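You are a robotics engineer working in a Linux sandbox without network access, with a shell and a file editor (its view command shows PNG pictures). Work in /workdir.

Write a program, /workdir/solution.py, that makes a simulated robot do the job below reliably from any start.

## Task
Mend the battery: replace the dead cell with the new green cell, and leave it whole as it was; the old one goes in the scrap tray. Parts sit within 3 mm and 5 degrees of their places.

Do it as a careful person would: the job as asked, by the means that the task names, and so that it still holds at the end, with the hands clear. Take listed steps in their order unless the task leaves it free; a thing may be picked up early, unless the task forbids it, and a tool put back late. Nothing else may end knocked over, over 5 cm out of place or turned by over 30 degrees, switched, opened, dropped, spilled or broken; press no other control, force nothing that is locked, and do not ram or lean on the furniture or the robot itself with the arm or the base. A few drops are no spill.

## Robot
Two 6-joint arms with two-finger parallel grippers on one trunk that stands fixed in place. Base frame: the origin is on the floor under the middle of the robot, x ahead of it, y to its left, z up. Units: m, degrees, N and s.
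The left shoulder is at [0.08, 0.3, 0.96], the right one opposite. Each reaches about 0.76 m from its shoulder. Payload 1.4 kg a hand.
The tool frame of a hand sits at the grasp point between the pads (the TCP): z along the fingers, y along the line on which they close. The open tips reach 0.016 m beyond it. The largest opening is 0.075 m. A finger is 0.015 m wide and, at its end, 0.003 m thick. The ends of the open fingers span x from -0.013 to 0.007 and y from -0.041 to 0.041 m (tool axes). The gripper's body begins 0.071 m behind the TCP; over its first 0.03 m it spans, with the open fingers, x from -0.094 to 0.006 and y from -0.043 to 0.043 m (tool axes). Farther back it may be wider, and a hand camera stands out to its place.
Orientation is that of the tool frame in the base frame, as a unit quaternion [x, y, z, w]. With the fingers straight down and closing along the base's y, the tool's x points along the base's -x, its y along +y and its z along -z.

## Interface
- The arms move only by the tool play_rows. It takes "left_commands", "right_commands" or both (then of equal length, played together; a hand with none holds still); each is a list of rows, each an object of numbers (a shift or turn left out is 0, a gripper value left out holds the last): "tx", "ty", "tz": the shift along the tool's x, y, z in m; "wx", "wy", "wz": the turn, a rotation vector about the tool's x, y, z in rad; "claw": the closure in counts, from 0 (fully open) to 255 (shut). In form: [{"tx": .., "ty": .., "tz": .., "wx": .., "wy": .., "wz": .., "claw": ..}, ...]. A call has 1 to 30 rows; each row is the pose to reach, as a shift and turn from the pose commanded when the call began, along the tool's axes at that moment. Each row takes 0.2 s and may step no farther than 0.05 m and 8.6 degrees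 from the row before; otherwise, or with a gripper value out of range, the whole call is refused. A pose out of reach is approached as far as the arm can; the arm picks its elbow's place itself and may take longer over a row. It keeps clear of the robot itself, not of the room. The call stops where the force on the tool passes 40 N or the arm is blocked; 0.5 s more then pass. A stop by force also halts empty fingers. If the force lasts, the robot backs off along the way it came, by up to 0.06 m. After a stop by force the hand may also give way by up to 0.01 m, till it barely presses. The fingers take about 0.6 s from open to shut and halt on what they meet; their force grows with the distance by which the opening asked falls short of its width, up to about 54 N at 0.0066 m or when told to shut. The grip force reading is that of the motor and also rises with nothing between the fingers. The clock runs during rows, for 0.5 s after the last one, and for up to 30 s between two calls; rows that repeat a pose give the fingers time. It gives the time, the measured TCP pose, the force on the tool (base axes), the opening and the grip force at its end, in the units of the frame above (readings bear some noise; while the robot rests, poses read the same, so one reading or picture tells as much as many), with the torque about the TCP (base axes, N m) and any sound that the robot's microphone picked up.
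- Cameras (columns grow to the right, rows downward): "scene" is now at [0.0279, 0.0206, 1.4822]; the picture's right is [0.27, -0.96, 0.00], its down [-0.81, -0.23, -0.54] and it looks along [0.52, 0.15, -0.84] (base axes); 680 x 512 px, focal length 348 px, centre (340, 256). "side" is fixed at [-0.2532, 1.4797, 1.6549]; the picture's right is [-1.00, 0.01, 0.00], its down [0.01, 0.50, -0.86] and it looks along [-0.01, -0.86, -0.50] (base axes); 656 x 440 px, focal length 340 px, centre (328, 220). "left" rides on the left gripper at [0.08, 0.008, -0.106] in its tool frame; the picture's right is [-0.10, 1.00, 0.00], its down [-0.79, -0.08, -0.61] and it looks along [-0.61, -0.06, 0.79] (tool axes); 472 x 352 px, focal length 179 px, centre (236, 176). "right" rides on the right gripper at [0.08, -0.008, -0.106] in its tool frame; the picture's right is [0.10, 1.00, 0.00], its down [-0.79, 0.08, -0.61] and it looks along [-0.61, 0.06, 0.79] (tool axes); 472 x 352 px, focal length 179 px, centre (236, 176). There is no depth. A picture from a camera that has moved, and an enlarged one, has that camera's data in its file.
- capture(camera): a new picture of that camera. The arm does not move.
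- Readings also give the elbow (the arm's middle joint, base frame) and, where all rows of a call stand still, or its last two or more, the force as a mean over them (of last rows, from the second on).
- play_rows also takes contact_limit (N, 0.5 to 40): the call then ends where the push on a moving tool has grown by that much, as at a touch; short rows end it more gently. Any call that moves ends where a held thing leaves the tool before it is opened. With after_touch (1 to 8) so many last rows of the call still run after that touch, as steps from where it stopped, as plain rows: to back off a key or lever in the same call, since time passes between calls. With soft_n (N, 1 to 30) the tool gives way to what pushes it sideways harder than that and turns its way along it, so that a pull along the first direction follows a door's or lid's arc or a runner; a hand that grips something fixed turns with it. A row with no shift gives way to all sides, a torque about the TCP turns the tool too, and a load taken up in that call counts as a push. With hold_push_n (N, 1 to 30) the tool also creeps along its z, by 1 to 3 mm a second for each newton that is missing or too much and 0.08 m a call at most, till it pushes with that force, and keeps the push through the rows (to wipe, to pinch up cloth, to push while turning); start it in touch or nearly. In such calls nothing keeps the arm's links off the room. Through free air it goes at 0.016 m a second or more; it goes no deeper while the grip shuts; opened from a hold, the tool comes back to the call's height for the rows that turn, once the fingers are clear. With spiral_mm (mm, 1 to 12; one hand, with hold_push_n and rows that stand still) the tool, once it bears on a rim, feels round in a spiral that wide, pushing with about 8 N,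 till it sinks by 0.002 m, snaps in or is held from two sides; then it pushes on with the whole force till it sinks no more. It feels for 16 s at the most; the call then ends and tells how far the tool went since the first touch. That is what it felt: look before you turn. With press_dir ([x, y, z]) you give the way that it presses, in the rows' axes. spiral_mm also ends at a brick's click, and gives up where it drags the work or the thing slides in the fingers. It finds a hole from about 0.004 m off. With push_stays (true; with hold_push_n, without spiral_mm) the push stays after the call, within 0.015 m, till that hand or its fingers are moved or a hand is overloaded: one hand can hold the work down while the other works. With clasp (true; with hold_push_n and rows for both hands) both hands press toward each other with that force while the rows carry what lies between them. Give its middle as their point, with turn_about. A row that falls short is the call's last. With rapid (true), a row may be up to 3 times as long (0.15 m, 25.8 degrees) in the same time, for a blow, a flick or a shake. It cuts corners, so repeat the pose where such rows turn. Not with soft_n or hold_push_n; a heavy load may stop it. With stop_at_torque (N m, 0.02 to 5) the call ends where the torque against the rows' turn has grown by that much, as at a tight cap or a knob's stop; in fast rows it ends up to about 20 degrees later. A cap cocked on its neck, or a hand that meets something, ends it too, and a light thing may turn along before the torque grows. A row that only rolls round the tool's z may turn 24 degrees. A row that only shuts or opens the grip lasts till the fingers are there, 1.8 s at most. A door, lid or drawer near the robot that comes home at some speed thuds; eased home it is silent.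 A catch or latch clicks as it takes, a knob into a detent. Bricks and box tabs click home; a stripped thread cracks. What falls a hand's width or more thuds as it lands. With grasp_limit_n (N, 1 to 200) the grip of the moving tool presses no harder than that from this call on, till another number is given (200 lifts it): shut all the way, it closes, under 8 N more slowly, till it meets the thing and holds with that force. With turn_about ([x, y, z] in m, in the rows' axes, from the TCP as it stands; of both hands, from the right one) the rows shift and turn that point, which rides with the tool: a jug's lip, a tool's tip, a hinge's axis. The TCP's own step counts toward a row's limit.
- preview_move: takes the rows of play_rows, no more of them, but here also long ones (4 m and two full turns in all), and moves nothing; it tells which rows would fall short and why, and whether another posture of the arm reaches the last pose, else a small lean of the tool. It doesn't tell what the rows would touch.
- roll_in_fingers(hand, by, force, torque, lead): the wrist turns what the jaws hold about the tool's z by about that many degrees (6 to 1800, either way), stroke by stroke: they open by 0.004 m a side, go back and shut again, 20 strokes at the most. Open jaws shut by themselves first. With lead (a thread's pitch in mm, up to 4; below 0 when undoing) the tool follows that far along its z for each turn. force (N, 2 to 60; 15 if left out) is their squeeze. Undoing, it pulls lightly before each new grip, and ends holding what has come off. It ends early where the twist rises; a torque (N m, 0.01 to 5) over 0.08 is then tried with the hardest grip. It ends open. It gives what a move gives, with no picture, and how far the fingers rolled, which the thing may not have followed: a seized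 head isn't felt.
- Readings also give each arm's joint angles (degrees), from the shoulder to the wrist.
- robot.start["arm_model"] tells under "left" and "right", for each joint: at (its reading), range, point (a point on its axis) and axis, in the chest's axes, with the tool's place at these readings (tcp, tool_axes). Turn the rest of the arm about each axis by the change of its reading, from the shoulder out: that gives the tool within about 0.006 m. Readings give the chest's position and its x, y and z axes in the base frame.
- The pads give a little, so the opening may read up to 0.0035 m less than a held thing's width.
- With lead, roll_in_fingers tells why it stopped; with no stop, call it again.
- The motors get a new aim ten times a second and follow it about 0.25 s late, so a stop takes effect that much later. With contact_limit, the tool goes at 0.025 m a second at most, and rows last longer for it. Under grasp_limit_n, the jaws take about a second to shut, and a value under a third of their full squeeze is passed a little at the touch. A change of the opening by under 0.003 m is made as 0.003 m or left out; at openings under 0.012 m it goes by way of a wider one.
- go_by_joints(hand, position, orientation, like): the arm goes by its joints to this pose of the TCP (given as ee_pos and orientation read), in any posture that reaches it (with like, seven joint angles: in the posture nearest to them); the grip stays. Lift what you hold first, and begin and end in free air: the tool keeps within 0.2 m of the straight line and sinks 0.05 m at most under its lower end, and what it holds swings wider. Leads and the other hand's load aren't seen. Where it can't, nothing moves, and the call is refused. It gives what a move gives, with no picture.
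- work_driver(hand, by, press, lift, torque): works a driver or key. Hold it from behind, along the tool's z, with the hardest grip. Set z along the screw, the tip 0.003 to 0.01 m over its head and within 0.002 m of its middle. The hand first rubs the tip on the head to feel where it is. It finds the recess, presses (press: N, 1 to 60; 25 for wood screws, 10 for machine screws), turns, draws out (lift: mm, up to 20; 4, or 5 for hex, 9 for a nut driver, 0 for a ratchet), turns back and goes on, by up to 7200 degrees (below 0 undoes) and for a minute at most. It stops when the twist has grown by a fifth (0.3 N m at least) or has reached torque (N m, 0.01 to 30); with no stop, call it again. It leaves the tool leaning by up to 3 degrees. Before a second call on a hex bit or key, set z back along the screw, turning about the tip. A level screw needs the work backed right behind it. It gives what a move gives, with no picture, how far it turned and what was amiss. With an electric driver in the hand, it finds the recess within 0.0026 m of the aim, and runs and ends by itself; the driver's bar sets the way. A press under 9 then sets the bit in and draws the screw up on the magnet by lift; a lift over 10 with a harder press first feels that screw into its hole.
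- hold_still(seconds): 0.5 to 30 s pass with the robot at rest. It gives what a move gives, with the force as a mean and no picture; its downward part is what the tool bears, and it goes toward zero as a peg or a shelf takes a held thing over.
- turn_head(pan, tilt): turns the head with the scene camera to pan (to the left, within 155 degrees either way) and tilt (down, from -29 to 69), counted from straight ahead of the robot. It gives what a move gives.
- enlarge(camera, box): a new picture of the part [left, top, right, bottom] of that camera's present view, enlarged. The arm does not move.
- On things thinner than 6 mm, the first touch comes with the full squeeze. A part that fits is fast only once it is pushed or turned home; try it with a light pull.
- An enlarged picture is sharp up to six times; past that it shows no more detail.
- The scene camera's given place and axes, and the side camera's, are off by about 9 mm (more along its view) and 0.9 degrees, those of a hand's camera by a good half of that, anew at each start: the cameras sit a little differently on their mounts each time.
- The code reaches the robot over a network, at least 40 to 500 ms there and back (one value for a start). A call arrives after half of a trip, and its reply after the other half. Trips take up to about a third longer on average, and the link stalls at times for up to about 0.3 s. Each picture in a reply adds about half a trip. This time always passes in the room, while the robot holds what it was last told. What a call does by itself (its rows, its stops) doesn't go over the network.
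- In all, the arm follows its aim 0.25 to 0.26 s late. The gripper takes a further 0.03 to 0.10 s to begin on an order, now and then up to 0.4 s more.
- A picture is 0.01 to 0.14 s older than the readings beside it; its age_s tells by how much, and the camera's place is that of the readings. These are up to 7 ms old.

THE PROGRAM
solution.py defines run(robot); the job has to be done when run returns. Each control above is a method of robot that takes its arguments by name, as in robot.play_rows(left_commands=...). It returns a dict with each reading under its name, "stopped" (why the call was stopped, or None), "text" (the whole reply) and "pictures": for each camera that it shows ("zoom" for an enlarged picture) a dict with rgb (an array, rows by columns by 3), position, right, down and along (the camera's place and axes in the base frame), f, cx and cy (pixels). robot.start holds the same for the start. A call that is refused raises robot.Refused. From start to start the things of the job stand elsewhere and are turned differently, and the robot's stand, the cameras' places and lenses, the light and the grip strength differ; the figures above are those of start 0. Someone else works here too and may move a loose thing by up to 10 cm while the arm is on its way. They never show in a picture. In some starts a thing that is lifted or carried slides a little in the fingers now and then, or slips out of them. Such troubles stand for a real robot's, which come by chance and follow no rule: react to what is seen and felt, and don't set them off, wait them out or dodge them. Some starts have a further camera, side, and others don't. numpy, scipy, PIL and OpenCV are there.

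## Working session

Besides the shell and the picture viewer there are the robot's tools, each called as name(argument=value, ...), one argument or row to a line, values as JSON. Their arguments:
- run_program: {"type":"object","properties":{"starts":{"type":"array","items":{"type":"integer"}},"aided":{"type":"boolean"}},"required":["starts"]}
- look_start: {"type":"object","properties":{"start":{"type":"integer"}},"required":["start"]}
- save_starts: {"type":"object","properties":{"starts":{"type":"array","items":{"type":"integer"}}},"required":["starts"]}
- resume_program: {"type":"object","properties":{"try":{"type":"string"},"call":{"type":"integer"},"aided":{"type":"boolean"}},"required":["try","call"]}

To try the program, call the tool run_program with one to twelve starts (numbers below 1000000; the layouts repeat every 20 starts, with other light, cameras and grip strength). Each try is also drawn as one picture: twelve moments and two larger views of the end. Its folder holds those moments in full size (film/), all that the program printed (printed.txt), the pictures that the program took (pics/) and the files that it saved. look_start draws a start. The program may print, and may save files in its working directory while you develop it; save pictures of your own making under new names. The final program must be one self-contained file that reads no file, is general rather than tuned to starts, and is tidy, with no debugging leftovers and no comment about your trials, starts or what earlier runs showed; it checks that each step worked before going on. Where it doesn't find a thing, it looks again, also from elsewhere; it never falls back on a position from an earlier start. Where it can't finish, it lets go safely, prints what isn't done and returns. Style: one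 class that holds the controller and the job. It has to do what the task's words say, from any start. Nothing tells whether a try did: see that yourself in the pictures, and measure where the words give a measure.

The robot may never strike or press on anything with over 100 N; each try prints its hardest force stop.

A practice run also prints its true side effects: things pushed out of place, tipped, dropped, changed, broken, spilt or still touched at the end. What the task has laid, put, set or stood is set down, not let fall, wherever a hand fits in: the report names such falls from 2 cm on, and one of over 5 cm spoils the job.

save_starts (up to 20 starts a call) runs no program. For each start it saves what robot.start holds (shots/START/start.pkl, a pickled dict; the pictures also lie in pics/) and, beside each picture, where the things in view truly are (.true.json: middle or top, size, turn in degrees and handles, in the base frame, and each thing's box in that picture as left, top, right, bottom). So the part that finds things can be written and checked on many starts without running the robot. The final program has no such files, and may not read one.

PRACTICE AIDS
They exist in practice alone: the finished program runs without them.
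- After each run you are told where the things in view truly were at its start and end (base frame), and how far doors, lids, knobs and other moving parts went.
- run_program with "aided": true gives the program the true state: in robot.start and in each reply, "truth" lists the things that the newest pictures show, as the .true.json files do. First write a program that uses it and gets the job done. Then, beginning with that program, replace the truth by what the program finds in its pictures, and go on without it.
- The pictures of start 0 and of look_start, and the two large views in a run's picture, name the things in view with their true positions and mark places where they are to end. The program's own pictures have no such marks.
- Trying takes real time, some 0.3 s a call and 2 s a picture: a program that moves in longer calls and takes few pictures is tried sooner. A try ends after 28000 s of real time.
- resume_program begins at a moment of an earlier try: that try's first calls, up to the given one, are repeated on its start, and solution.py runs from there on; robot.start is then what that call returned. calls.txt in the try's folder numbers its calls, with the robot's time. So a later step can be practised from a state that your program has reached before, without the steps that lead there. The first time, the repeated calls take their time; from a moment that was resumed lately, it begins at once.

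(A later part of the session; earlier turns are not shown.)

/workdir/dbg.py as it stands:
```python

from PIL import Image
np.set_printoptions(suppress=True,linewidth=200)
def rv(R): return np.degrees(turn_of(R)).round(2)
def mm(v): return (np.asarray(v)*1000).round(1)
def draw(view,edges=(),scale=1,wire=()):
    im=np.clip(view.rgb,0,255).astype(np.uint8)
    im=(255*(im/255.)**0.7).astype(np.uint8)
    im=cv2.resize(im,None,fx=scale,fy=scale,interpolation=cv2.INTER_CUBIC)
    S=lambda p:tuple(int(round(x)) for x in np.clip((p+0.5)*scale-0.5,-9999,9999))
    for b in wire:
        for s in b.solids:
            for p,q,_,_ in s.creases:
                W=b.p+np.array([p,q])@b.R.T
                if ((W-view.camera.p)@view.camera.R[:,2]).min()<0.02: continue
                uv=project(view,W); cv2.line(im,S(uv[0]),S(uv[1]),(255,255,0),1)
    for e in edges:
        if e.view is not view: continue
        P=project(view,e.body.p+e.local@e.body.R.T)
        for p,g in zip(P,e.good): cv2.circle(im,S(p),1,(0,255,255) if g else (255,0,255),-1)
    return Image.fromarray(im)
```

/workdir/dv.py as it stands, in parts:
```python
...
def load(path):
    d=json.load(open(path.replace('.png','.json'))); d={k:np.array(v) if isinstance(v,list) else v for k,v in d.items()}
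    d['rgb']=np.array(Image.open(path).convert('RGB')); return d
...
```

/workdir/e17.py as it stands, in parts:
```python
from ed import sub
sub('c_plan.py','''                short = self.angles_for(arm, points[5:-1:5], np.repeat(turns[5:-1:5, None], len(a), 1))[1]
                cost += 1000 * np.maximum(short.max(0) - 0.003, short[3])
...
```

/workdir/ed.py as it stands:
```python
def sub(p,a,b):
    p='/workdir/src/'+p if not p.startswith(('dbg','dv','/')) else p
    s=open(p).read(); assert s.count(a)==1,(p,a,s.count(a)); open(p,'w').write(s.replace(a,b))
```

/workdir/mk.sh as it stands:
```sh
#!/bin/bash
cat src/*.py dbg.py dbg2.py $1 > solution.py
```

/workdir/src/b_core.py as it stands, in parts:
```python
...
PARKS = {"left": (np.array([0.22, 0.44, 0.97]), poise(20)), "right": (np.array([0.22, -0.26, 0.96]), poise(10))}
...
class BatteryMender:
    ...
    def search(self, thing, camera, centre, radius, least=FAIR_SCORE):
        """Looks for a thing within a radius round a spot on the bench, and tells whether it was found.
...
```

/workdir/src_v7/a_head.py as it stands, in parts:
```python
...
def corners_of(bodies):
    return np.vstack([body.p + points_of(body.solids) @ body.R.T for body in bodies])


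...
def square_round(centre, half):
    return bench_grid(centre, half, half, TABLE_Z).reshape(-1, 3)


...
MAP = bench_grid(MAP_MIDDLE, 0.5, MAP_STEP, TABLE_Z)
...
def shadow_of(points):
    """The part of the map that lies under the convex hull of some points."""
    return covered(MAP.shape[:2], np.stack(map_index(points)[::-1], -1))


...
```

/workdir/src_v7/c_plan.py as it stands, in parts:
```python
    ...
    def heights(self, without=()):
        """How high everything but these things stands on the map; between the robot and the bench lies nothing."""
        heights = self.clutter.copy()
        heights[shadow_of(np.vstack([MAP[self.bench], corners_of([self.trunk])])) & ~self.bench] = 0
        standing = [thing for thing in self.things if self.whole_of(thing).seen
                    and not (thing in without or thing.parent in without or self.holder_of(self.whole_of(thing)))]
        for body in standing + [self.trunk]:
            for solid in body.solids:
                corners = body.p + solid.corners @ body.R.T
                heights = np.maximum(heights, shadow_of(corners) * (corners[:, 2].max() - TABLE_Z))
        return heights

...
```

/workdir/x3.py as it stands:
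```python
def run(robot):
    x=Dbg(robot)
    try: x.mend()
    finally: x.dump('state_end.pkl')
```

```bash
cd /workdir; grep CLASH sim.txt | sed 's/OK.*CLASH//' | cut -c1-600; cat sim.py | head -90
```

```text
4 0  ['l::hand@[218. 456. 954.] -11 n4'] 
9 0  ['l::hand@[209. 453. 954.] -11 n4'] 
10 0  ['ELB left None [529. 487. 810.]>[515. 480. 871.] [40. 34.]'] 
11 0  ['r::hand@[ 322. -289. 1022.] -18 n1', 'r::hand@[ 322. -289. 1014.] -26 n2', 'r::hand@[ 322. -289. 1024.] -16 n1', 'ELB right None [337. -70. 970.]>[454. 119. 962.] [87. 78. 67. 53. 28.]', 'ELB right None [454. 120. 818.]>[454. 119. 962.] [58. 51. 39.]', 'r::hand@[ 322. -289. 1024.] -16 n1', 'r::hand@[ 322. -289. 1014.] -26 n2', 'r::hand@[ 322. -289. 1024.] -16 n1', 'ELB right None [337. -70. 970.]>[454. 119. 962.] [87. 78. 67. 53. 28.]', 'ELB right None [454. 120. 818.]>[454. 119. 962.] [58. 51. 39.]', 'r::hand@[ 322. -289. 1024.] -16 n1', 'r::hand@[ 322. -289. 1014.] -26 n2'] 
17 0  ['ELB right None [375. -94. 970.]>[529.  72. 914.] [83. 76. 68. 57. 42.]', 'ELB right None [529.  72. 914.]>[530.  73. 842.] [35. 43.]', 'ELB right None [530.  73. 818.]>[529.  72. 914.] [44. 36.]', 'ELB right None [375. -94. 970.]>[529.  72. 914.] [83. 76. 68. 57. 42.]', 'ELB right None [529.  72. 914.]>[530.  73. 842.] [35. 43.]', 'ELB right None [530.  73. 818.]>[529.  72. 914.] [44. 36.]'] 
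"""kinematic dry run of the whole job on a surveyed state, with random moves of things"""
from dv import *
import io,contextlib
class R_: Refused=KeyError
class Sim(BatteryMender):
    def setup(s,seed,upset):
        s.robot=R_; s.rng=np.random.default_rng(seed); s.upset=upset; s.log=[]; s.clash=[]; s.true={}; s.ctx=''; s.lifts=0; s.ex=[]; s.nlook={}
        for part,H in ((s.cover,COVER),(s.strip,STRIP),(s.new_cell,CELL),*[(c,CELL) for c in s.cells]): vars(part).update(H)
        for a in s.arms: a.tool.solids=hand_shape()
    def play(s,arm,rows,**o):
        row=rows[-1]; rep={}
        if 'claw' in row:
            w=0.075*(1-row['claw']/255)
            rep[arm.hand+'_width']=arm.grasp.breadth if row['claw']==255 and arm.grasp else w
        elif 'tx' in row:
            T=np.array([[r[k] for k in('tx','ty','tz','wx','wy','wz')] for r in rows])
            P=arm.p+T[:,:3]@arm.R.T; RR=arm.R@turn(T[:,3:]); ang,short=inverse(arm.chain,P,RR)
            at,ax,pts,axs=forward(arm.chain,ang)
            if short.max()>0.006: s.clash.append(f'SHORT {arm.hand} {s.ctx} {mm(P[short.argmax()]).round()} {short.max()*1000:.0f}')
            if s.ctx=='travel' and np.degrees(ang[:,2].min())<38: s.clash.append(f'ELB {arm.hand} {s.load_of(arm).name if s.load_of(arm) else None} {mm(arm.tool.p).round()}>{mm(P[-1]).round()} {np.degrees(ang[:,2]).round()[::2]}')
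            if s.ctx=='travel':
                tp,tR=forward(arm.chain,ang+arm.joints.errors)[:2]; tp=tp+arm.base.p+tR@arm.tool.at; tR=tR@arm.tool.axes
                load=s.load_of(arm); cloud=hand_cloud(arm.width)
                for part in s.parts_of(load) if load else []: cloud=np.vstack([cloud,(part.p+cloud_of(part.solids,0.015)@part.R.T-arm.tool.p)@arm.tool.R])
                W=tp[:,None]+cloud@np.swapaxes(tR,1,2)
                _,_,pts,axs=forward(arm.chain,ang+arm.joints.errors); up=np.cross(axs[:,4],axs[:,3])
                mot=np.stack([pts[:,4]+arm.base.p+a*axs[:,4]+b*axs[:,3]+c*up for a in(0,0.045) for b in(-.033,.033) for c in(-.033,.033)],1)
                H=s.maps([])[0]
                for name,X in(('hand',W),('motor',mot)):
                    room=X[...,2]-TABLE_Z-H[map_index(X)]
                    if room.min()<-0.002:
                        i=np.unravel_index(room.argmin(),room.shape); s.clash.append(f'{arm.hand[0]}:{load.name if load else ""}:{name}@{mm(X[i]).round()} {room.min()*1000:.0f} n{(room<0).sum()}')
            J=np.zeros(7 if len(arm.chain.used)==7 else 6); J[arm.chain.used]=np.degrees(ang[-1])
            rep={arm.hand+'_ee_pos':at[-1],arm.hand+'_orientation':Rot.from_matrix(ax[-1]).as_quat(),arm.hand+'_joint angles':J}
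        s.note({**rep,'stopped':None}); s.sounds='pop snap' if 'claw' not in row else ''
    def way_to(s,*a):
        t0=time.process_time(); w=super().way_to(*a); s.tw=getattr(s,'tw',0)+time.process_time()-t0; return w
    def travel(s,*a):
        s.ctx='travel'
        try: super().travel(*a)
        finally: s.ctx=''
    def free_move(s,t,least,most,turnby):
        H=s.heights([t]); ok=s.bench&(H==0); c=cloud_of(t.solids,0.006)
        if s.upset.endswith('U'): ok|=s.bench&(np.abs(H-0.134)<0.002)
        for _ in range(200):
            d=s.rng.uniform(least,most); a=s.rng.uniform(0,6.28); p=t.p+d*np.array([np.cos(a),np.sin(a),0]); yaw=yaw_of(t.R)+s.rng.uniform(-turnby,turnby)*(4 if t.rest else 0.2)
            if ok[map_index(p+c@about_z(yaw).T)].all(): return p,yaw
    def look(s,things,arm=None,untouched=None):
        t=things[0]
        if s.ctx=='clasp' and t.parent is None and t.name.split()[-1] in s.upset:
            s.nlook[t.name]=s.nlook.get(t.name,0)+1
            if s.nlook[t.name]==2:
                r=s.free_move(t,0.04,0.1,40)
                if r: s.true[t.name]=r; s.log.append(f'MOVED {t.name} {mm(r[0])[:2].round()} {r[1]:.0f}'); s.report([t])
    def clasp(s,t,g):
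        s.ctx='clasp'; tr=s.travel
        def keep(*a): tr(*a); s.ctx='clasp'
        s.travel=keep
        try: super().clasp(t,g)
        finally: del s.travel; s.ctx=''
    def find(s,t): s.lay(t,*s.true.pop(t.name)); t.known=True
    def look_round(s,arm=None): pass
    def align_eye(s,arm,t): arm.aligned=True
    def survey(s): pass
    def sits(s,p,a): return True
    def sort_cells(s,v): s.dead_cell=s.cells[1]; s.dead_cell.name='dead cell'; s.new_cell.seat=s.dead_cell.seat
    def set_down(s,t,p,R,c=None):
        g=s.holder_of(t).grasp
        s.log.append(f'{t.name.split()[0]}:{g.arm.hand[0]}{"~" if g.rough else ""}>{p[0]:.2f},{p[1]:.2f},{yaw_of(R):.0f}'); s.ex.append((t,p,R,{'battery':(0,0,0),'cover':(255,0,255),'clamp strip':(255,255,255),'new cell':(0,140,0)}.get(t.name,(120,60,0))))
        super().set_down(t,p,R,c)
def dry(path,seed=0,upset=''):
    m=state(path); m.__class__=Sim; m.setup(seed,upset); out=io.StringIO()
    with contextlib.redirect_stdout(out): m.mend()
    return m,out.getvalue()
if __name__=='__main__':
    latest=pickle.load(open('latest.pkl','rb'))
    upset=sys.argv[1].strip('-'); seeds=eval(sys.argv[2]); Ls=[int(x) for x in sys.argv[3:]] or sorted(latest)
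    for L in Ls:
        for seed in seeds:
            t0=time.process_time(); m,out=dry(latest[L],seed,upset)
            tr=[l for l in out.split('\n') if l.startswith('Trouble') and 'not where' not in l]
            print(L,seed,'OK' if 'mended' in out else 'FAILED',f'{time.process_time()-t0:.0f}s way {m.tw:.0f}s',' '.join(m.log),'CLASH' if m.clash else '',m.clash or '',sorted(set(tr)) or '',flush=True)
            mapim(state(latest[L]),m.ex).save(f'v/sim{L}_{seed}.png')
```

```bash
cd /workdir; export OMP_NUM_THREADS=1; cat dv.py | head -20; python3 - <<'EOF'
from ed import sub
sub('c_plan.py','''        heights[shadow_of(np.vstack([MAP[self.bench], corners_of([self.trunk])])) & ~self.bench] = 0
''','''        robot = np.vstack([corners_of([self.trunk]), square_round(PARKS["right"][0], 0.1)])
        heights[shadow_of(np.vstack([MAP[self.bench], robot])) & ~self.bench] = 0
''')
EOF
python3 sim.py - '[0]' 11 17 10 4 | sed 's/OK.*CLASH//' | cut -c1-500; mv src src_tmp; cp -r src_v7 src; python3 sim.py - '[0]' 11 17 10 4 | sed 's/OK.*CLASH//' | cut -c1-500; rm -r src; mv src_tmp src; diff -r src src_v7
```

```text
"""offline helpers"""
import pickle,json,glob,sys,time
import numpy as np,cv2
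from PIL import Image
from mont import mont
def build(extra=''):
    src=''.join(open('/workdir/src/'+f).read() for f in sorted(__import__('os').listdir('/workdir/src')) if f.endswith('.py'))
    return src+extra
exec(build())
exec(open('/workdir/dbg.py').read())
def load(path):
    d=json.load(open(path.replace('.png','.json'))); d={k:np.array(v) if isinstance(v,list) else v for k,v in d.items()}
    d['rgb']=np.array(Image.open(path).convert('RGB')); return d
def truth_of(s):
    T={}
    for f in glob.glob(f'/workdir/shots/{s}/pics/*.true.json'):
        for t in json.load(open(f))['things']:
            if 'centre' in t: T[t['name']]=t
    return T
def state(path):
11 0 OK 12s way 1s new:l>0.33,0.39,-30 battery:l>0.44,0.26,-83 cover:l~>0.59,0.29,-45 clamp:l~>0.57,0.23,-45 dead:l>0.56,0.10,16 battery:l>0.58,0.27,-53   
17 0 OK 10s way 2s battery:l>0.55,0.21,-96 cover:l~>0.46,0.27,-105 clamp:l~>0.33,0.42,45 dead:l>0.64,-0.00,-15 battery:l>0.57,0.27,-76   
10 0  ['ELB left None [529. 487. 810.]>[515. 480. 871.] [40. 34.]'] 
4 0  ['l::hand@[218. 456. 954.] -11 n4'] 
11 0 OK 12s way 1s new:l>0.33,0.39,-30 battery:l>0.44,0.26,-83 cover:l~>0.59,0.29,-45 clamp:l~>0.57,0.23,-45 dead:l>0.56,0.10,16 battery:l>0.58,0.27,-53   
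17 0 OK 10s way 2s battery:l>0.55,0.21,-96 cover:l~>0.46,0.27,-105 clamp:l~>0.33,0.42,45 dead:l>0.64,-0.00,-15 battery:l>0.57,0.27,-76   
10 0  ['ELB left None [529. 487. 810.]>[515. 480. 871.] [40. 34.]'] 
4 0  ['l::hand@[218. 456. 954.] -11 n4'] 
diff -r src/b_core.py src_v7/b_core.py
36c36
< PARKS = {"left": (np.array([0.22, 0.44, 0.97]), poise(20)), "right": (np.array([0.22, -0.26, 0.96]), poise(10))}
---
> PARKS = {"left": (np.array([0.22, 0.44, 0.97]), poise(20)), "right": (np.array([0.24, -0.18, 0.96]), poise(10))}
diff -r src/c_plan.py src_v7/c_plan.py
17,18c17
<         robot = np.vstack([corners_of([self.trunk]), square_round(PARKS["right"][0], 0.1)])
<         heights[shadow_of(np.vstack([MAP[self.bench], robot])) & ~self.bench] = 0
---
>         heights[shadow_of(np.vstack([MAP[self.bench], corners_of([self.trunk])])) & ~self.bench] = 0
```

```bash
cd /workdir; cp -r src src_v8; ./mk.sh x3.py
```

```text
(no output)
```

run_program(
  starts=[142,144,145,146,147,148,149,150,151,152,156,157],
)

```text
start 142: the program ran to its end; ended at 370 s after 316 calls; force stops 0; side effects: none; picture: runs/057_start142/film.png
truly, at the start (base frame, m): battery shell middle [0.485, 0.209, 0.755], turned -16.0 degrees; green cell middle [0.344, 0.119, 0.752], turned 145.0 degrees; black battery cover middle [0.471, 0.213, 0.766], turned -16.0 degrees; scrap tray top [0.407, 0.047, 0.744], turned 43.0 degrees; red controller card middle [0.259, 0.396, 0.786], turned -45.0 degrees; white dust filter middle [0.218, 0.437, 0.79], turned -45.0 degrees; scrap tray middle [0.407, 0.047, 0.752], turned 43.0 degrees; fan rack middle [0.218, 0.437, 0.75], turned -45.0 degrees; blue bumper middle [0.177, 0.298, 0.747], turned -45.0 degrees; case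 fan middle [0.18, 0.475, 0.781], turned -45.0 degrees; cradle middle [0.296, 0.168, 0.747], turned -50.0 degrees; red bumper middle [0.144, 0.331, 0.747], turned -45.0 degrees; yellow bumper middle [0.112, 0.363, 0.747], turned -45.0 degrees; green bumper middle [0.079, 0.396, 0.747], turned -45.0 degrees; leaflet middle [0.716, 0.284, 0.873], turned -44.0 degrees; drive store base middle [0.03, 0.596, 0.814], turned -45.0 degrees
truly, at the end (base frame, m): battery shell middle [0.478, 0.2, 0.755], turned -17.0 degrees; green cell middle [0.463, 0.199, 0.757], turned -17.0 degrees; black battery cover middle [0.464, 0.204, 0.766], turned -17.0 degrees; dead cell middle [0.407, 0.049, 0.753], turned 43.0 degrees; scrap tray top [0.407, 0.047, 0.744], turned 43.0 degrees; red controller card middle [0.259, 0.396, 0.786], turned -45.0 degrees; white dust filter middle [0.218, 0.437, 0.79], turned -45.0 degrees; case fan middle [0.18, 0.475, 0.781], turned -45.0 degrees; fan rack middle [0.218, 0.437, 0.75], turned -45.0 degrees; yellow bumper middle [0.112, 0.363, 0.747], turned -45.0 degrees; blue bumper middle [0.177, 0.298, 0.747], turned -45.0 degrees; green bumper middle [0.079, 0.396, 0.747], turned -45.0 degrees; drive store base middle [0.03, 0.596, 0.814], turned -45.0 degrees; top bar middle [0.108, 0.674, 0.753], turned -45.0 degrees; cradle middle [0.296, 0.168, 0.747], turned -50.0 degrees; leaflet middle [0.245, 0.811, 0.873], turned -45.0 degrees
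Trouble: the left hand does not get to its place
The battery is mended, and the dead cell is in the scrap tray.

start 144: the program ran to its end; ended at 372 s after 292 calls; force stops 0; side effects: none; picture: runs/057_start144/film.png
truly, at the start (base frame, m): battery shell middle [0.509, 0.28, 0.755], turned -26.0 degrees; green cell middle [0.42, 0.152, 0.749], turned -10.0 degrees; black battery cover middle [0.496, 0.287, 0.766], turned -26.0 degrees; scrap tray top [0.499, 0.03, 0.744], turned 108.0 degrees; red controller card middle [0.294, 0.431, 0.786], turned -45.0 degrees; cradle middle [0.334, 0.228, 0.747], turned -45.0 degrees; blue bumper middle [0.212, 0.334, 0.747], turned -45.0 degrees; white dust filter middle [0.253, 0.472, 0.79], turned -45.0 degrees; red bumper middle [0.18, 0.366, 0.747], turned -45.0 degrees; fan rack middle [0.253, 0.472, 0.75], turned -45.0 degrees; yellow bumper middle [0.147, 0.399, 0.747], turned -45.0 degrees; case fan middle [0.215, 0.511, 0.781], turned -45.0 degrees; scrap tray middle [0.499, 0.03, 0.752], turned 108.0 degrees; green bumper middle [0.115, 0.431, 0.747], turned -45.0 degrees
truly, at the end (base frame, m): battery shell middle [0.511, 0.283, 0.755], turned -26.0 degrees; green cell middle [0.496, 0.285, 0.757], turned -26.0 degrees; black battery cover middle [0.498, 0.29, 0.766], turned -26.0 degrees; dead cell middle [0.499, 0.029, 0.753], turned -72.0 degrees; scrap tray top [0.499, 0.03, 0.744], turned 108.0 degrees; red controller card middle [0.294, 0.431, 0.786], turned -45.0 degrees; white dust filter middle [0.253, 0.472, 0.79], turned -45.0 degrees; case fan middle [0.215, 0.511, 0.781], turned -45.0 degrees; fan rack middle [0.253, 0.472, 0.75], turned -45.0 degrees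; yellow bumper middle [0.147, 0.399, 0.747], turned -45.0 degrees; red bumper middle [0.18, 0.366, 0.747], turned -45.0 degrees; green bumper middle [0.115, 0.431, 0.747], turned -45.0 degrees; blue bumper middle [0.212, 0.334, 0.747], turned -45.0 degrees; drive store base middle [0.066, 0.631, 0.814], turned -45.0 degrees; cradle middle [0.334, 0.228, 0.747], turned -45.0 degrees; top bar middle [0.144, 0.709, 0.753], turned -45.0 degrees
Trouble: the battery is not where it should be
The battery is mended, and the dead cell is in the scrap tray.

start 145: the program ran to its end; ended at 326 s after 290 calls; force stops 0; side effects: none; picture: runs/057_start145/film.png
truly, at the start (base frame, m): battery shell middle [0.492, 0.226, 0.755], turned -51.0 degrees; green cell middle [0.34, 0.167, 0.753], turned -140.0 degrees; black battery cover middle [0.483, 0.237, 0.766], turned -51.0 degrees; scrap tray top [0.647, 0.059, 0.744], turned -165.0 degrees; red controller card middle [0.365, 0.361, 0.786], turned -45.0 degrees; white dust filter middle [0.324, 0.402, 0.79], turned -45.0 degrees; case fan middle [0.286, 0.44, 0.781], turned -45.0 degrees; fan rack middle [0.324, 0.402, 0.75], turned -45.0 degrees; red bumper middle [0.25, 0.296, 0.747], turned -45.0 degrees; blue bumper middle [0.283, 0.263, 0.747], turned -45.0 degrees; yellow bumper middle [0.218, 0.328, 0.747], turned -45.0 degrees; green bumper middle [0.185, 0.361, 0.747], turned -45.0 degrees; cradle middle [0.385, 0.187, 0.747], turned -57.0 degrees; black knurled nut middle [0.124, 0.405, 0.748], turned -45.0 degrees; drive store base middle [0.136, 0.561, 0.814], turned -45.0 degrees; leaflet middle [0.677, 0.331, 0.873], turned -46.0 degrees
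truly, at the end (base frame, m): battery shell middle [0.495, 0.226, 0.755], turned -51.0 degrees; green cell middle [0.482, 0.235, 0.757], turned -51.0 degrees; black battery cover middle [0.486, 0.238, 0.766], turned -51.0 degrees; dead cell middle [0.651, 0.051, 0.753], turned -15.0 degrees; scrap tray top [0.647, 0.059, 0.744], turned -165.0 degrees; case fan middle [0.286, 0.44, 0.781], turned -45.0 degrees; white dust filter middle [0.324, 0.402, 0.79], turned -45.0 degrees; green bumper middle [0.185, 0.361, 0.747], turned -45.0 degrees; black knurled nut middle [0.124, 0.405, 0.748], turned -45.0 degrees; red controller card middle [0.365, 0.361, 0.786], turned -45.0 degrees; yellow bumper middle [0.218, 0.328, 0.747], turned -45.0 degrees; fan rack middle [0.324, 0.402, 0.75], turned -45.0 degrees; drive store base middle [0.136, 0.561, 0.814], turned -45.0 degrees; red bumper middle [0.25, 0.296, 0.747], turned -45.0 degrees; blue bumper middle [0.283, 0.263, 0.747], turned -45.0 degrees; top bar middle [0.214, 0.639, 0.753], turned -45.0 degrees
The battery is mended, and the dead cell is in the scrap tray.

start 146: the program ran to its end; ended at 338 s after 273 calls; force stops 0; side effects: none; picture: runs/057_start146/film.png
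truly, at the start (base frame, m): battery shell middle [0.449, 0.251, 0.755], turned -21.0 degrees; green cell middle [0.395, 0.041, 0.749], turned -23.0 degrees; black battery cover middle [0.435, 0.256, 0.766], turned -21.0 degrees; scrap tray top [0.557, -0.072, 0.744], turned -45.0 degrees; red controller card middle [0.224, 0.431, 0.786], turned -45.0 degrees; cradle middle [0.264, 0.228, 0.747], turned -45.0 degrees; white dust filter middle [0.182, 0.472, 0.79], turned -45.0 degrees; blue bumper middle [0.141, 0.334, 0.747], turned -45.0 degrees; fan rack middle [0.182, 0.472, 0.75], turned -45.0 degrees; case fan middle [0.144, 0.511, 0.781], turned -45.0 degrees; red bumper middle [0.109, 0.366, 0.747], turned -45.0 degrees; yellow bumper middle [0.076, 0.399, 0.747], turned -45.0 degrees; scrap tray middle [0.557, -0.072, 0.752], turned -45.0 degrees; leaflet middle [0.726, 0.356, 0.873], turned -49.0 degrees; green bumper middle [0.044, 0.431, 0.747], turned -45.0 degrees
truly, at the end (base frame, m): battery shell middle [0.446, 0.243, 0.755], turned -21.0 degrees; green cell middle [0.43, 0.244, 0.757], turned -21.0 degrees; black battery cover middle [0.432, 0.248, 0.766], turned -21.0 degrees; dead cell middle [0.563, -0.077, 0.753], turned -29.0 degrees; scrap tray top [0.559, -0.07, 0.744], turned -45.0 degrees; red controller card middle [0.224, 0.431, 0.786], turned -45.0 degrees; white dust filter middle [0.182, 0.472, 0.79], turned -45.0 degrees; case fan middle [0.144, 0.511, 0.781], turned -45.0 degrees; fan rack middle [0.182, 0.472, 0.75], turned -45.0 degrees; blue bumper middle [0.141, 0.334, 0.747], turned -45.0 degrees; red bumper middle [0.109, 0.366, 0.747], turned -45.0 degrees; yellow bumper middle [0.076, 0.399, 0.747], turned -45.0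 degrees; green bumper middle [0.044, 0.431, 0.747], turned -45.0 degrees; cradle middle [0.264, 0.228, 0.747], turned -45.0 degrees; drive store base middle [-0.005, 0.631, 0.814], turned -45.0 degrees; top bar middle [0.073, 0.709, 0.753], turned -45.0 degrees
The battery is mended, and the dead cell is in the scrap tray.

start 147: the program ran to its end; ended at 360 s after 279 calls; force stops 0; side effects: none; picture: runs/057_start147/film.png
truly, at the start (base frame, m): battery shell middle [0.528, 0.181, 0.755], turned -56.0 degrees; green cell middle [0.49, 0.105, 0.749], turned -52.0 degrees; black battery cover middle [0.519, 0.193, 0.766], turned -56.0 degrees; scrap tray top [0.593, -0.107, 0.744], turned -45.0 degrees; cradle middle [0.299, 0.193, 0.747], turned -45.0 degrees; red controller card middle [0.259, 0.396, 0.786], turned -45.0 degrees; blue bumper middle [0.177, 0.298, 0.747], turned -45.0 degrees; white dust filter middle [0.218, 0.437, 0.79], turned -45.0 degrees; fan rack middle [0.218, 0.437, 0.75], turned -45.0 degrees; yellow bumper middle [0.112, 0.363, 0.747], turned -45.0 degrees; case fan middle [0.18, 0.475, 0.781], turned -45.0 degrees; scrap tray middle [0.593, -0.107, 0.752], turned -45.0 degrees; green bumper middle [0.079, 0.396, 0.747], turned -45.0 degrees; leaflet middle [0.708, 0.28, 0.873], turned -41.0 degrees
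truly, at the end (base frame, m): battery shell middle [0.524, 0.176, 0.755], turned -56.0 degrees; green cell middle [0.512, 0.185, 0.757], turned -56.0 degrees; black battery cover middle [0.516, 0.189, 0.766], turned -56.0 degrees; dead cell middle [0.596, -0.109, 0.753], turned -31.0 degrees; scrap tray top [0.593, -0.108, 0.744], turned -45.0 degrees; red controller card middle [0.259, 0.396, 0.786], turned -45.0 degrees; white dust filter middle [0.218, 0.437, 0.79], turned -45.0 degrees; case fan middle [0.18, 0.475, 0.781], turned -45.0 degrees; fan rack middle [0.218, 0.437, 0.75], turned -45.0 degrees; yellow bumper middle [0.112, 0.363, 0.747], turned -45.0 degrees; blue bumper middle [0.177, 0.298, 0.747], turned -45.0 degrees; green bumper middle [0.079, 0.396, 0.747], turned -45.0 degrees; drive store base middle [0.03, 0.596, 0.814], turned -45.0 degrees; cradle middle [0.299, 0.193, 0.747], turned -45.0 degrees; top bar middle [0.108, 0.674, 0.753], turned -45.0 degrees; leaflet middle [0.245, 0.811, 0.873], turned -45.0 degrees
The battery is mended, and the dead cell is in the scrap tray.

start 148: the program ran to its end; ended at 319 s after 277 calls; force stops 0; side effects: none; picture: runs/057_start148/film.png
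truly, at the start (base frame, m): battery shell middle [0.579, 0.296, 0.755], turned -39.0 degrees; green cell middle [0.437, 0.161, 0.749], turned -140.0 degrees; black battery cover middle [0.568, 0.306, 0.766], turned -39.0 degrees; scrap tray top [0.633, 0.06, 0.744], turned -95.0 degrees; red controller card middle [0.33, 0.467, 0.786], turned -45.0 degrees; cradle middle [0.37, 0.264, 0.747], turned -45.0 degrees; blue bumper middle [0.247, 0.369, 0.747], turned -45.0 degrees; red bumper middle [0.215, 0.402, 0.747], turned -45.0 degrees; white dust filter middle [0.289, 0.508, 0.79], turned -45.0 degrees; yellow bumper middle [0.182, 0.434, 0.747], turned -45.0 degrees; fan rack middle [0.289, 0.508, 0.75], turned -45.0 degrees; case fan middle [0.25, 0.546, 0.781], turned -45.0 degrees; green bumper middle [0.15, 0.467, 0.747], turned -45.0 degrees; scrap tray middle [0.633, 0.06, 0.752], turned -95.0 degrees
truly, at the end (base frame, m): battery shell middle [0.582, 0.298, 0.755], turned -39.0 degrees; black battery cover middle [0.57, 0.308, 0.766], turned -39.0 degrees; dead cell middle [0.632, 0.061, 0.753], turned -65.0 degrees; scrap tray top [0.633, 0.06, 0.744], turned -95.0 degrees; red controller card middle [0.33, 0.467, 0.786], turned -45.0 degrees; white dust filter middle [0.289, 0.508, 0.79], turned -45.0 degrees; case fan middle [0.25, 0.546, 0.781], turned -45.0 degrees; yellow bumper middle [0.182, 0.434, 0.747], turned -45.0 degrees; red bumper middle [0.215, 0.402, 0.747], turned -45.0 degrees; green bumper middle [0.15, 0.467, 0.747], turned -45.0 degrees; blue bumper middle [0.247, 0.369, 0.747], turned -45.0 degrees; fan rack middle [0.289, 0.508, 0.75], turned -45.0 degrees; cradle middle [0.37, 0.264, 0.747], turned -45.0 degrees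; drive store base middle [0.101, 0.667, 0.814], turned -45.0 degrees; top bar middle [0.179, 0.745, 0.753], turned -45.0 degrees
The battery is mended, and the dead cell is in the scrap tray.

start 149: the program ran to its end; ended at 381 s after 345 calls; force stops 0; side effects: none; picture: runs/057_start149/film.png
truly, at the start (base frame, m): battery shell middle [0.457, 0.257, 0.755], turned -58.0 degrees; green cell middle [0.489, 0.016, 0.749], turned -131.0 degrees; black battery cover middle [0.449, 0.269, 0.766], turned -58.0 degrees; scrap tray top [0.627, 0.095, 0.744], turned 169.0 degrees; red controller card middle [0.294, 0.431, 0.786], turned -45.0 degrees; blue bumper middle [0.212, 0.334, 0.747], turned -45.0 degrees; white dust filter middle [0.253, 0.472, 0.79], turned -45.0 degrees; cradle middle [0.334, 0.228, 0.747], turned -45.0 degrees; red bumper middle [0.18, 0.366, 0.747], turned -45.0 degrees; fan rack middle [0.253, 0.472, 0.75], turned -45.0 degrees; case fan middle [0.215, 0.511, 0.781], turned -45.0 degrees; yellow bumper middle [0.147, 0.399, 0.747], turned -45.0 degrees; green bumper middle [0.115, 0.431, 0.747], turned -45.0 degrees; black knurled nut middle [0.053, 0.476, 0.748], turned -45.0 degrees; scrap tray middle [0.627, 0.095, 0.752], turned 169.0 degrees
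truly, at the end (base frame, m): battery shell middle [0.459, 0.251, 0.755], turned -58.0 degrees; green cell middle [0.448, 0.261, 0.757], turned -58.0 degrees; black battery cover middle [0.451, 0.264, 0.766], turned -58.0 degrees; dead cell middle [0.633, 0.093, 0.753], turned -11.0 degrees; scrap tray top [0.627, 0.095, 0.744], turned 169.0 degrees; red controller card middle [0.294, 0.431, 0.786], turned -45.0 degrees; white dust filter middle [0.253, 0.472, 0.79], turned -45.0 degrees; case fan middle [0.215, 0.511, 0.781], turned -45.0 degrees; fan rack middle [0.253, 0.472, 0.75], turned -45.0 degrees; red bumper middle [0.18, 0.366, 0.747], turned -45.0 degrees; yellow bumper middle [0.147, 0.399, 0.747], turned -45.0 degrees; blue bumper middle [0.212, 0.334, 0.747], turned -45.0 degrees; green bumper middle [0.115, 0.431, 0.747], turned -45.0 degrees; black knurled nut middle [0.053, 0.476, 0.748], turned -45.0 degrees; cradle middle [0.334, 0.228, 0.747], turned -45.0 degrees; drive store base middle [0.066, 0.631, 0.814], turned -45.0 degrees
Trouble: the new cell is not where it should be
Trouble: the new cell slipped out of the fingers
The battery is mended, and the dead cell is in the scrap tray.

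start 150: the program ran to its end; ended at 458 s after 320 calls; force stops 0; side effects: none; picture: runs/057_start150/film.png
truly, at the start (base frame, m): battery shell middle [0.507, 0.261, 0.755], turned -35.0 degrees; green cell middle [0.438, 0.086, 0.749], turned 63.0 degrees; black battery cover middle [0.494, 0.27, 0.766], turned -35.0 degrees; scrap tray top [0.622, 0.024, 0.744], turned -2.0 degrees; red controller card middle [0.294, 0.431, 0.786], turned -45.0 degrees; blue bumper middle [0.212, 0.334, 0.747], turned -45.0 degrees; red bumper middle [0.18, 0.366, 0.747], turned -45.0 degrees; cradle middle [0.334, 0.228, 0.747], turned -45.0 degrees; white dust filter middle [0.253, 0.472, 0.79], turned -45.0 degrees; yellow bumper middle [0.147, 0.399, 0.747], turned -45.0 degrees; fan rack middle [0.253, 0.472, 0.75], turned -45.0 degrees; case fan middle [0.215, 0.511, 0.781], turned -45.0 degrees; green bumper middle [0.115, 0.431, 0.747], turned -45.0 degrees; scrap tray middle [0.622, 0.024, 0.752], turned -2.0 degrees; drive store base middle [0.066, 0.631, 0.814], turned -45.0 degrees
truly, at the end (base frame, m): battery shell middle [0.499, 0.262, 0.755], turned -35.0 degrees; green cell middle [0.485, 0.266, 0.757], turned -35.0 degrees; black battery cover middle [0.487, 0.27, 0.766], turned -35.0 degrees; dead cell middle [0.624, 0.021, 0.753], turned -17.0 degrees; scrap tray top [0.622, 0.024, 0.744], turned -2.0 degrees; red controller card middle [0.294, 0.431, 0.786], turned -45.0 degrees; white dust filter middle [0.253, 0.472, 0.79], turned -45.0 degrees; case fan middle [0.215, 0.511, 0.781], turned -45.0 degrees; fan rack middle [0.253, 0.472, 0.75], turned -45.0 degrees; yellow bumper middle [0.147, 0.399, 0.747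], turned -45.0 degrees; red bumper middle [0.18, 0.366, 0.747], turned -45.0 degrees; green bumper middle [0.115, 0.431, 0.747], turned -45.0 degrees; blue bumper middle [0.212, 0.334, 0.747], turned -45.0 degrees; drive store base middle [0.066, 0.631, 0.814], turned -45.0 degrees; cradle middle [0.334, 0.228, 0.747], turned -45.0 degrees; top bar middle [0.144, 0.709, 0.753], turned -45.0 degrees
Trouble: the clamp strip is not where it should be
Trouble: the cover is not where it should be
The battery is mended, and the dead cell is in the scrap tray.

start 151: the program ran to its end; ended at 428 s after 321 calls; force stops 0; side effects: none; picture: runs/057_start151/film.png
truly, at the start (base frame, m): battery shell middle [0.577, 0.253, 0.755], turned -53.0 degrees; green cell middle [0.421, 0.158, 0.749], turned -71.0 degrees; black battery cover middle [0.568, 0.265, 0.766], turned -53.0 degrees; scrap tray top [0.55, 0.103, 0.744], turned 46.0 degrees; cradle middle [0.334, 0.299, 0.747], turned -45.0 degrees; blue bumper middle [0.212, 0.404, 0.747], turned -45.0 degrees; red controller card middle [0.294, 0.502, 0.786], turned -45.0 degrees; red bumper middle [0.18, 0.437, 0.747], turned -45.0 degrees; yellow bumper middle [0.147, 0.47, 0.747], turned -45.0 degrees; white dust filter middle [0.253, 0.543, 0.79], turned -45.0 degrees; scrap tray middle [0.55, 0.103, 0.752], turned 46.0 degrees; fan rack middle [0.253, 0.543, 0.75], turned -45.0 degrees; green bumper middle [0.115, 0.502, 0.747], turned -45.0 degrees; case fan middle [0.215, 0.581, 0.781], turned -45.0 degrees; black knurled nut middle [0.053, 0.547, 0.748], turned -45.0 degrees
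truly, at the end (base frame, m): battery shell middle [0.582, 0.25, 0.755], turned -53.0 degrees; black battery cover middle [0.573, 0.262, 0.766], turned -53.0 degrees; dead cell middle [0.552, 0.104, 0.753], turned 16.0 degrees; scrap tray top [0.55, 0.104, 0.744], turned 46.0 degrees; red controller card middle [0.294, 0.502, 0.786], turned -45.0 degrees; white dust filter middle [0.253, 0.543, 0.79], turned -45.0 degrees; blue bumper middle [0.212, 0.404, 0.747], turned -45.0 degrees; red bumper middle [0.18, 0.437, 0.747], turned -45.0 degrees; yellow bumper middle [0.147, 0.47, 0.747], turned -45.0 degrees; case fan middle [0.215, 0.581, 0.781], turned -45.0 degrees; green bumper middle [0.115, 0.502, 0.747], turned -45.0 degrees; fan rack middle [0.253, 0.543, 0.75], turned -45.0 degrees; cradle middle [0.334, 0.299, 0.747], turned -45.0 degrees; drive store base middle [0.066, 0.702, 0.814], turned -45.0 degrees; top bar middle [0.144, 0.78, 0.753], turned -45.0 degrees
The battery is mended, and the dead cell is in the scrap tray.

start 152: the program ran to its end; ended at 339 s after 274 calls; force stops 0; side effects: none; picture: runs/057_start152/film.png
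truly, at the start (base frame, m): battery shell middle [0.463, 0.17, 0.755], turned -29.0 degrees; green cell middle [0.442, 0.027, 0.749], turned -130.0 degrees; black battery cover middle [0.45, 0.177, 0.766], turned -29.0 degrees; scrap tray top [0.593, -0.107, 0.744], turned -45.0 degrees; cradle middle [0.299, 0.193, 0.747], turned -45.0 degrees; red controller card middle [0.259, 0.396, 0.786], turned -45.0 degrees; blue bumper middle [0.177, 0.298, 0.747], turned -45.0 degrees; white dust filter middle [0.218, 0.437, 0.79], turned -45.0 degrees; leaflet middle [0.615, 0.333, 0.873], turned -40.0 degrees; fan rack middle [0.218, 0.437, 0.75], turned -45.0 degrees; yellow bumper middle [0.112, 0.363, 0.747], turned -45.0 degrees; case fan middle [0.18, 0.475, 0.781], turned -45.0 degrees; green bumper middle [0.079, 0.396, 0.747], turned -45.0 degrees; scrap tray middle [0.593, -0.107, 0.752], turned -45.0 degrees
truly, at the end (base frame, m): battery shell middle [0.46, 0.177, 0.755], turned -30.0 degrees; green cell middle [0.444, 0.18, 0.757], turned -30.0 degrees; black battery cover middle [0.447, 0.185, 0.766], turned -30.0 degrees; dead cell middle [0.597, -0.111, 0.753], turned -45.0 degrees; scrap tray top [0.593, -0.108, 0.744], turned -45.0 degrees; red controller card middle [0.259, 0.396, 0.786], turned -45.0 degrees; white dust filter middle [0.218, 0.437, 0.79], turned -45.0 degrees; case fan middle [0.18, 0.475, 0.781], turned -45.0 degrees; fan rack middle [0.218, 0.437, 0.75], turned -45.0 degrees; yellow bumper middle [0.112, 0.363, 0.747], turned -45.0 degrees; blue bumper middle [0.177, 0.298, 0.747], turned -45.0 degrees; green bumper middle [0.079, 0.396, 0.747], turned -45.0 degrees; drive store base middle [0.03, 0.596, 0.814], turned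 -45.0 degrees; cradle middle [0.299, 0.193, 0.747], turned -45.0 degrees; top bar middle [0.108, 0.674, 0.753], turned -45.0 degrees; leaflet middle [0.245, 0.811, 0.873], turned -45.0 degrees
The battery is mended, and the dead cell is in the scrap tray.

start 156: the program ran to its end; ended at 269 s after 227 calls; force stops 0; side effects: none; picture: runs/057_start156/film.png
truly, at the start (base frame, m): battery shell middle [0.466, 0.164, 0.755], turned -64.0 degrees; green cell middle [0.369, -0.021, 0.749], turned -12.0 degrees; black battery cover middle [0.459, 0.178, 0.766], turned -64.0 degrees; scrap tray top [0.569, -0.116, 0.744], turned -77.0 degrees; red controller card middle [0.294, 0.29, 0.786], turned -45.0 degrees; white dust filter middle [0.253, 0.331, 0.79], turned -45.0 degrees; fan rack middle [0.253, 0.331, 0.75], turned -45.0 degrees; case fan middle [0.215, 0.369, 0.781], turned -45.0 degrees; blue bumper middle [0.212, 0.192, 0.747], turned -45.0 degrees; cradle middle [0.334, 0.087, 0.747], turned -45.0 degrees; red bumper middle [0.18, 0.225, 0.747], turned -45.0 degrees; yellow bumper middle [0.147, 0.257, 0.747], turned -45.0 degrees; scrap tray middle [0.569, -0.116, 0.752], turned -77.0 degrees; drive store base middle [0.076, 0.458, 0.822], turned -27.0 degrees; top bar middle [0.144, 0.568, 0.753], turned -45.0 degrees; leaflet middle [0.77, 0.134, 0.873], turned -42.0 degrees
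truly, at the end (base frame, m): battery shell middle [0.469, 0.173, 0.755], turned -62.0 degrees; green cell middle [0.457, 0.183, 0.757], turned -62.0 degrees; black battery cover middle [0.462, 0.186, 0.766], turned -62.0 degrees; dead cell middle [0.568, -0.117, 0.753], turned -62.0 degrees; scrap tray top [0.569, -0.116, 0.744], turned -77.0 degrees; case fan middle [0.215, 0.369, 0.781], turned -45.0 degrees; white dust filter middle [0.253, 0.331, 0.79], turned -45.0 degrees; red controller card middle [0.294, 0.29, 0.786], turned -45.0 degrees; fan rack middle [0.253, 0.331, 0.75], turned -45.0 degrees; drive store base middle [0.076, 0.458, 0.822], turned -27.0 degrees; top bar middle [0.144, 0.568, 0.753], turned -45.0 degrees; leaflet middle [0.281, 0.705, 0.873], turned -45.0 degrees; red bumper middle [0.18, 0.225, 0.747], turned -45.0 degrees; blue bumper middle [0.212, 0.192, 0.747], turned -45.0 degrees; green banded hard disk middle [-0.042, 0.64, 0.796], turned -45.0 degrees; cradle middle [0.334, 0.087, 0.747], turned -45.0 degrees
Trouble: the new cell is not where it should be
The battery is mended, and the dead cell is in the scrap tray.

start 157: the program ran to its end; ended at 371 s after 322 calls; force stops 0; side effects: none; picture: runs/057_start157/film.png
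truly, at the start (base frame, m): battery shell middle [0.564, 0.261, 0.755], turned -77.0 degrees; green cell middle [0.423, 0.409, 0.749], turned -110.0 degrees; black battery cover middle [0.56, 0.275, 0.766], turned -77.0 degrees; scrap tray top [0.628, -0.001, 0.744], turned -45.0 degrees; cradle middle [0.334, 0.299, 0.747], turned -45.0 degrees; blue bumper middle [0.212, 0.404, 0.747], turned -45.0 degrees; red bumper middle [0.18, 0.437, 0.747], turned -45.0 degrees; red controller card middle [0.294, 0.502, 0.786], turned -45.0 degrees; yellow bumper middle [0.147, 0.47, 0.747], turned -45.0 degrees; white dust filter middle [0.253, 0.543, 0.79], turned -45.0 degrees; fan rack middle [0.253, 0.543, 0.75], turned -45.0 degrees; green bumper middle [0.115, 0.502, 0.747], turned -45.0 degrees; case fan middle [0.215, 0.581, 0.781], turned -45.0 degrees; black knurled nut middle [0.053, 0.547, 0.748], turned -45.0 degrees; scrap tray middle [0.628, -0.001, 0.752], turned -45.0 degrees
truly, at the end (base frame, m): battery shell middle [0.568, 0.261, 0.755], turned -75.0 degrees; green cell middle [0.56, 0.274, 0.757], turned -75.0 degrees; black battery cover middle [0.565, 0.276, 0.766], turned -75.0 degrees; dead cell middle [0.628, -0.004, 0.753], turned -30.0 degrees; scrap tray top [0.628, -0.001, 0.744], turned -45.0 degrees; red controller card middle [0.294, 0.502, 0.786], turned -45.0 degrees; white dust filter middle [0.253, 0.543, 0.79], turned -45.0 degrees; red bumper middle [0.18, 0.437, 0.747], turned -45.0 degrees; blue bumper middle [0.212, 0.404, 0.747], turned -45.0 degrees; yellow bumper middle [0.147, 0.47, 0.747], turned -45.0 degrees; case fan middle [0.215, 0.581, 0.781], turned -45.0 degrees; green bumper middle [0.115, 0.502, 0.747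], turned -45.0 degrees; fan rack middle [0.253, 0.543, 0.75], turned -45.0 degrees; black knurled nut middle [0.053, 0.547, 0.748], turned -45.0 degrees; cradle middle [0.334, 0.299, 0.747], turned -45.0 degrees; drive store base middle [0.066, 0.702, 0.814], turned -45.0 degrees
Trouble: the clamp strip is not where it should be
The battery is mended, and the dead cell is in the scrap tray.
```

```bash
cd /workdir; n=$(grep -n FAIL runs/057_start142/log.txt | head -1 | cut -d: -f1); sed -n "$((n-22)),$((n+22))p" runs/057_start142/log.txt | cut -c1-190
```

```text
[9 10.0]        play right 1 [] p [ 217.9 -260.8  960.8] F [0.6, 0.7, 1.0] w 0.075
[9 10.0] find battery
[11 10.0]   fit1 r12 battery:0.69(196/285,37/55)
[12 10.0]   fit2 r12 battery:0.86(222/275,55/55)
[13 11.7]        play left 1 [] p [219.2 440.1 973.1] F [-0.3, 0.0, -0.8] w 0.075
[14 13.9]        play left 8 [] p [311.9 333.4 975.3] F [-1.3, 1.0, -0.7] w 0.075
[15 15.7]        play left 6 [] p [406.9 228.7 973.1] F [-2.5, 0.0, -0.4] w 0.075
[16 17.3]        play left 5 [] p [409.8 229.9 872.1] F [0.7, -0.5, 0.0] w 0.075
[18 17.3]   fit3 r12 battery:0.97(94/94,14/14)
[18 17.3]   fit4 r25 battery:0.97(94/94,14/14)
[18 17.3]   fit5 r12 battery:0.97(94/94,14/14)
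[18 17.3]   fit6 r25 battery:0.97(94/94,14/14)
[21 17.3]   fit7 r4 battery:0.81(256/328,61/69)
[21 17.3]   fit8 r12 battery:0.82(257/328,61/69)
[21 17.3] find scrap tray
[22 20.1]        play left 4 [] p [405.2 234.5 965.6] F [1.7, -0.5, -0.4] w 0.075
[23 23.1]        play left 12 [] p [134.4 278.5 971.5] F [0.4, 0.2, 0.6] w 0.075
[24 23.9]        play left 12 [] p [136.6 284.9 971.3] F [-0.2, 0.3, 0.9] w 0.075
[25 24.7]        play left 11 [] p [136.6 285.8 971. ] F [-0.3, 0.1, -1.1] w 0.075
[26 25.5]        play left 11 [] p [136.6 285.8 971. ] F [-0.1, -0.4, 0.1] w 0.075
[27 26.2]        play left 11 [] p [136.6 285.8 971. ] F [-1.2, -1.6, 0.5] w 0.075
[27 26.2]    LEG 4 178 [220. 440. 970.]
[27 26.2] FAIL in travel the left hand does not get to its place
[27 26.2] FAIL in find the left hand does not get to its place
[27 26.2] FAIL in survey the left hand does not get to its place
[27 26.2] RECOVER
[27 26.2]    state [('battery', [466.5, 215.6, 740.0], -15.9)]
[27 26.2] survey
[28 27.9]        play left 5 [] p [176.8 243.1 970.4] F [-1.0, 0.5, -1.3] w 0.075
[29 31.5]        play left 15 [] p [219.6 438.9 971.4] F [-1.3, -0.9, -1.5] w 0.075
[29 31.5] find scrap tray
[31 31.5]   fit9 r12 scrap tray:0.98(110/110,44/44)
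[32 31.5]   fit10 r12 scrap tray:0.44(44/109,22/46)
[33 31.5]   fit11 r12 scrap tray:0.17(18/136,9/70)
[34 31.5]   fit12 r12 scrap tray:0.22(19/112,10/46)
[34 31.5] find new cell
[36 31.5]   fit13 r12 new cell:0.74(120/164,67/97)
[37 31.5]   fit14 r12 new cell:0.38(63/162,18/79)
[40 31.5] == step done True
[40 31.5]    state [('battery', [465.5, 214.0, 740.1], -16.0), ('new cell', [340.9, 120.4, 749.1], 144.5), ('scrap tray', [403.3, 48.5, 740.0], 43.2)]
[40 31.5] == step done True
[40 31.5]    state [('battery', [465.5, 214.0, 740.1], -16.0), ('new cell', [340.9, 120.4, 749.1], 144.5), ('scrap tray', [403.3, 48.5, 740.0], 43.2)]
[40 31.5] bring_battery
[40 31.5] plan battery left lean 20   -> [502. 166. 740.] -76 tilt 0 True 0.1s
[40 31.5] clasp battery ('cover', 'left', 0, 20, 0, 0)
```

```bash
cd /workdir; python3 - <<'EOF'
import glob,re,numpy as np,pickle
s=pickle.load(open('shots/0/start.pkl','rb')); print(s['arm_model']['left']['point'][0],s['arm_model']['right']['point'][0])
for f in sorted(glob.glob('runs/03[2-4]_*/log.txt')+glob.glob('runs/05[27]_*/log.txt')):
    prev={}; out=[]
    for l in open(f):
        m=re.search(r'\[(\d+) .*play (\w+) .* p \[([^\]]*)\]',l)
        if m:
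            p=np.array(m[3].split(),float); h=m[2]; c=np.array([60,300 if h=='left' else -300])
            q=prev.get(h,p); prev[h]=p
            d=np.linalg.norm(np.linspace(q,p,30)[:,:2]-c,axis=1).min()
            if d<150: out.append((m[1],h[0],round(d)))
    if out: print(f,out[:5])
EOF
```

```text
[0.06, 0.3, -0.0409] [0.06, -0.3, -0.0409]
runs/032_start85/log.txt [('22', 'l', 119)]
runs/032_start86/log.txt [('21', 'l', 121), ('22', 'l', 121)]
runs/032_start90/log.txt [('173', 'l', 142), ('174', 'l', 142), ('236', 'l', 141), ('237', 'l', 141)]
runs/033_start100/log.txt [('119', 'l', 115), ('120', 'l', 115)]
runs/033_start101/log.txt [('19', 'l', 88), ('20', 'l', 88)]
runs/033_start102/log.txt [('22', 'l', 112)]
runs/033_start103/log.txt [('24', 'l', 117)]
runs/033_start104/log.txt [('21', 'l', 120), ('22', 'l', 120)]
runs/033_start105/log.txt [('21', 'l', 107), ('22', 'l', 107)]
runs/033_start95/log.txt [('20', 'l', 102), ('21', 'l', 102)]
runs/033_start96/log.txt [('20', 'l', 77), ('21', 'l', 77), ('27', 'l', 77), ('30', 'l', 78), ('34', 'l', 77)]
runs/033_start98/log.txt [('21', 'l', 116), ('22', 'l', 106)]
runs/033_start99/log.txt [('21', 'l', 94), ('22', 'l', 94), ('211', 'l', 150)]
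runs/034_start106/log.txt [('20', 'l', 81), ('21', 'l', 81)]
runs/034_start114/log.txt [('20', 'l', 95), ('21', 'l', 95), ('40', 'l', 147), ('41', 'l', 147), ('45', 'l', 148)]
runs/034_start115/log.txt [('21', 'l', 145), ('22', 'l', 145)]
runs/034_start116/log.txt [('22', 'l', 110), ('23', 'l', 92)]
runs/034_start118/log.txt [('23', 'l', 124)]
runs/052_start134/log.txt [('36', 'l', 147), ('40', 'l', 147), ('44', 'l', 146), ('45', 'l', 146), ('46', 'l', 147)]
runs/052_start135/log.txt [('22', 'l', 142), ('23', 'l', 142)]
runs/052_start136/log.txt [('23', 'l', 118), ('24', 'l', 95)]
runs/052_start138/log.txt [('23', 'l', 120)]
runs/052_start141/log.txt [('21', 'l', 94), ('22', 'l', 94)]
runs/052_start143/log.txt [('21', 'l', 116)]
runs/057_start142/log.txt [('23', 'l', 77), ('24', 'l', 77), ('25', 'l', 78), ('26', 'l', 78), ('27', 'l', 78)]
runs/057_start146/log.txt [('22', 'l', 82), ('23', 'l', 82)]
runs/057_start147/log.txt [('21', 'l', 126)]
runs/057_start150/log.txt [('117', 'l', 98), ('118', 'l', 98), ('154', 'l', 116), ('155', 'l', 116), ('159', 'l', 127)]
runs/057_start152/log.txt [('21', 'l', 107)]
```

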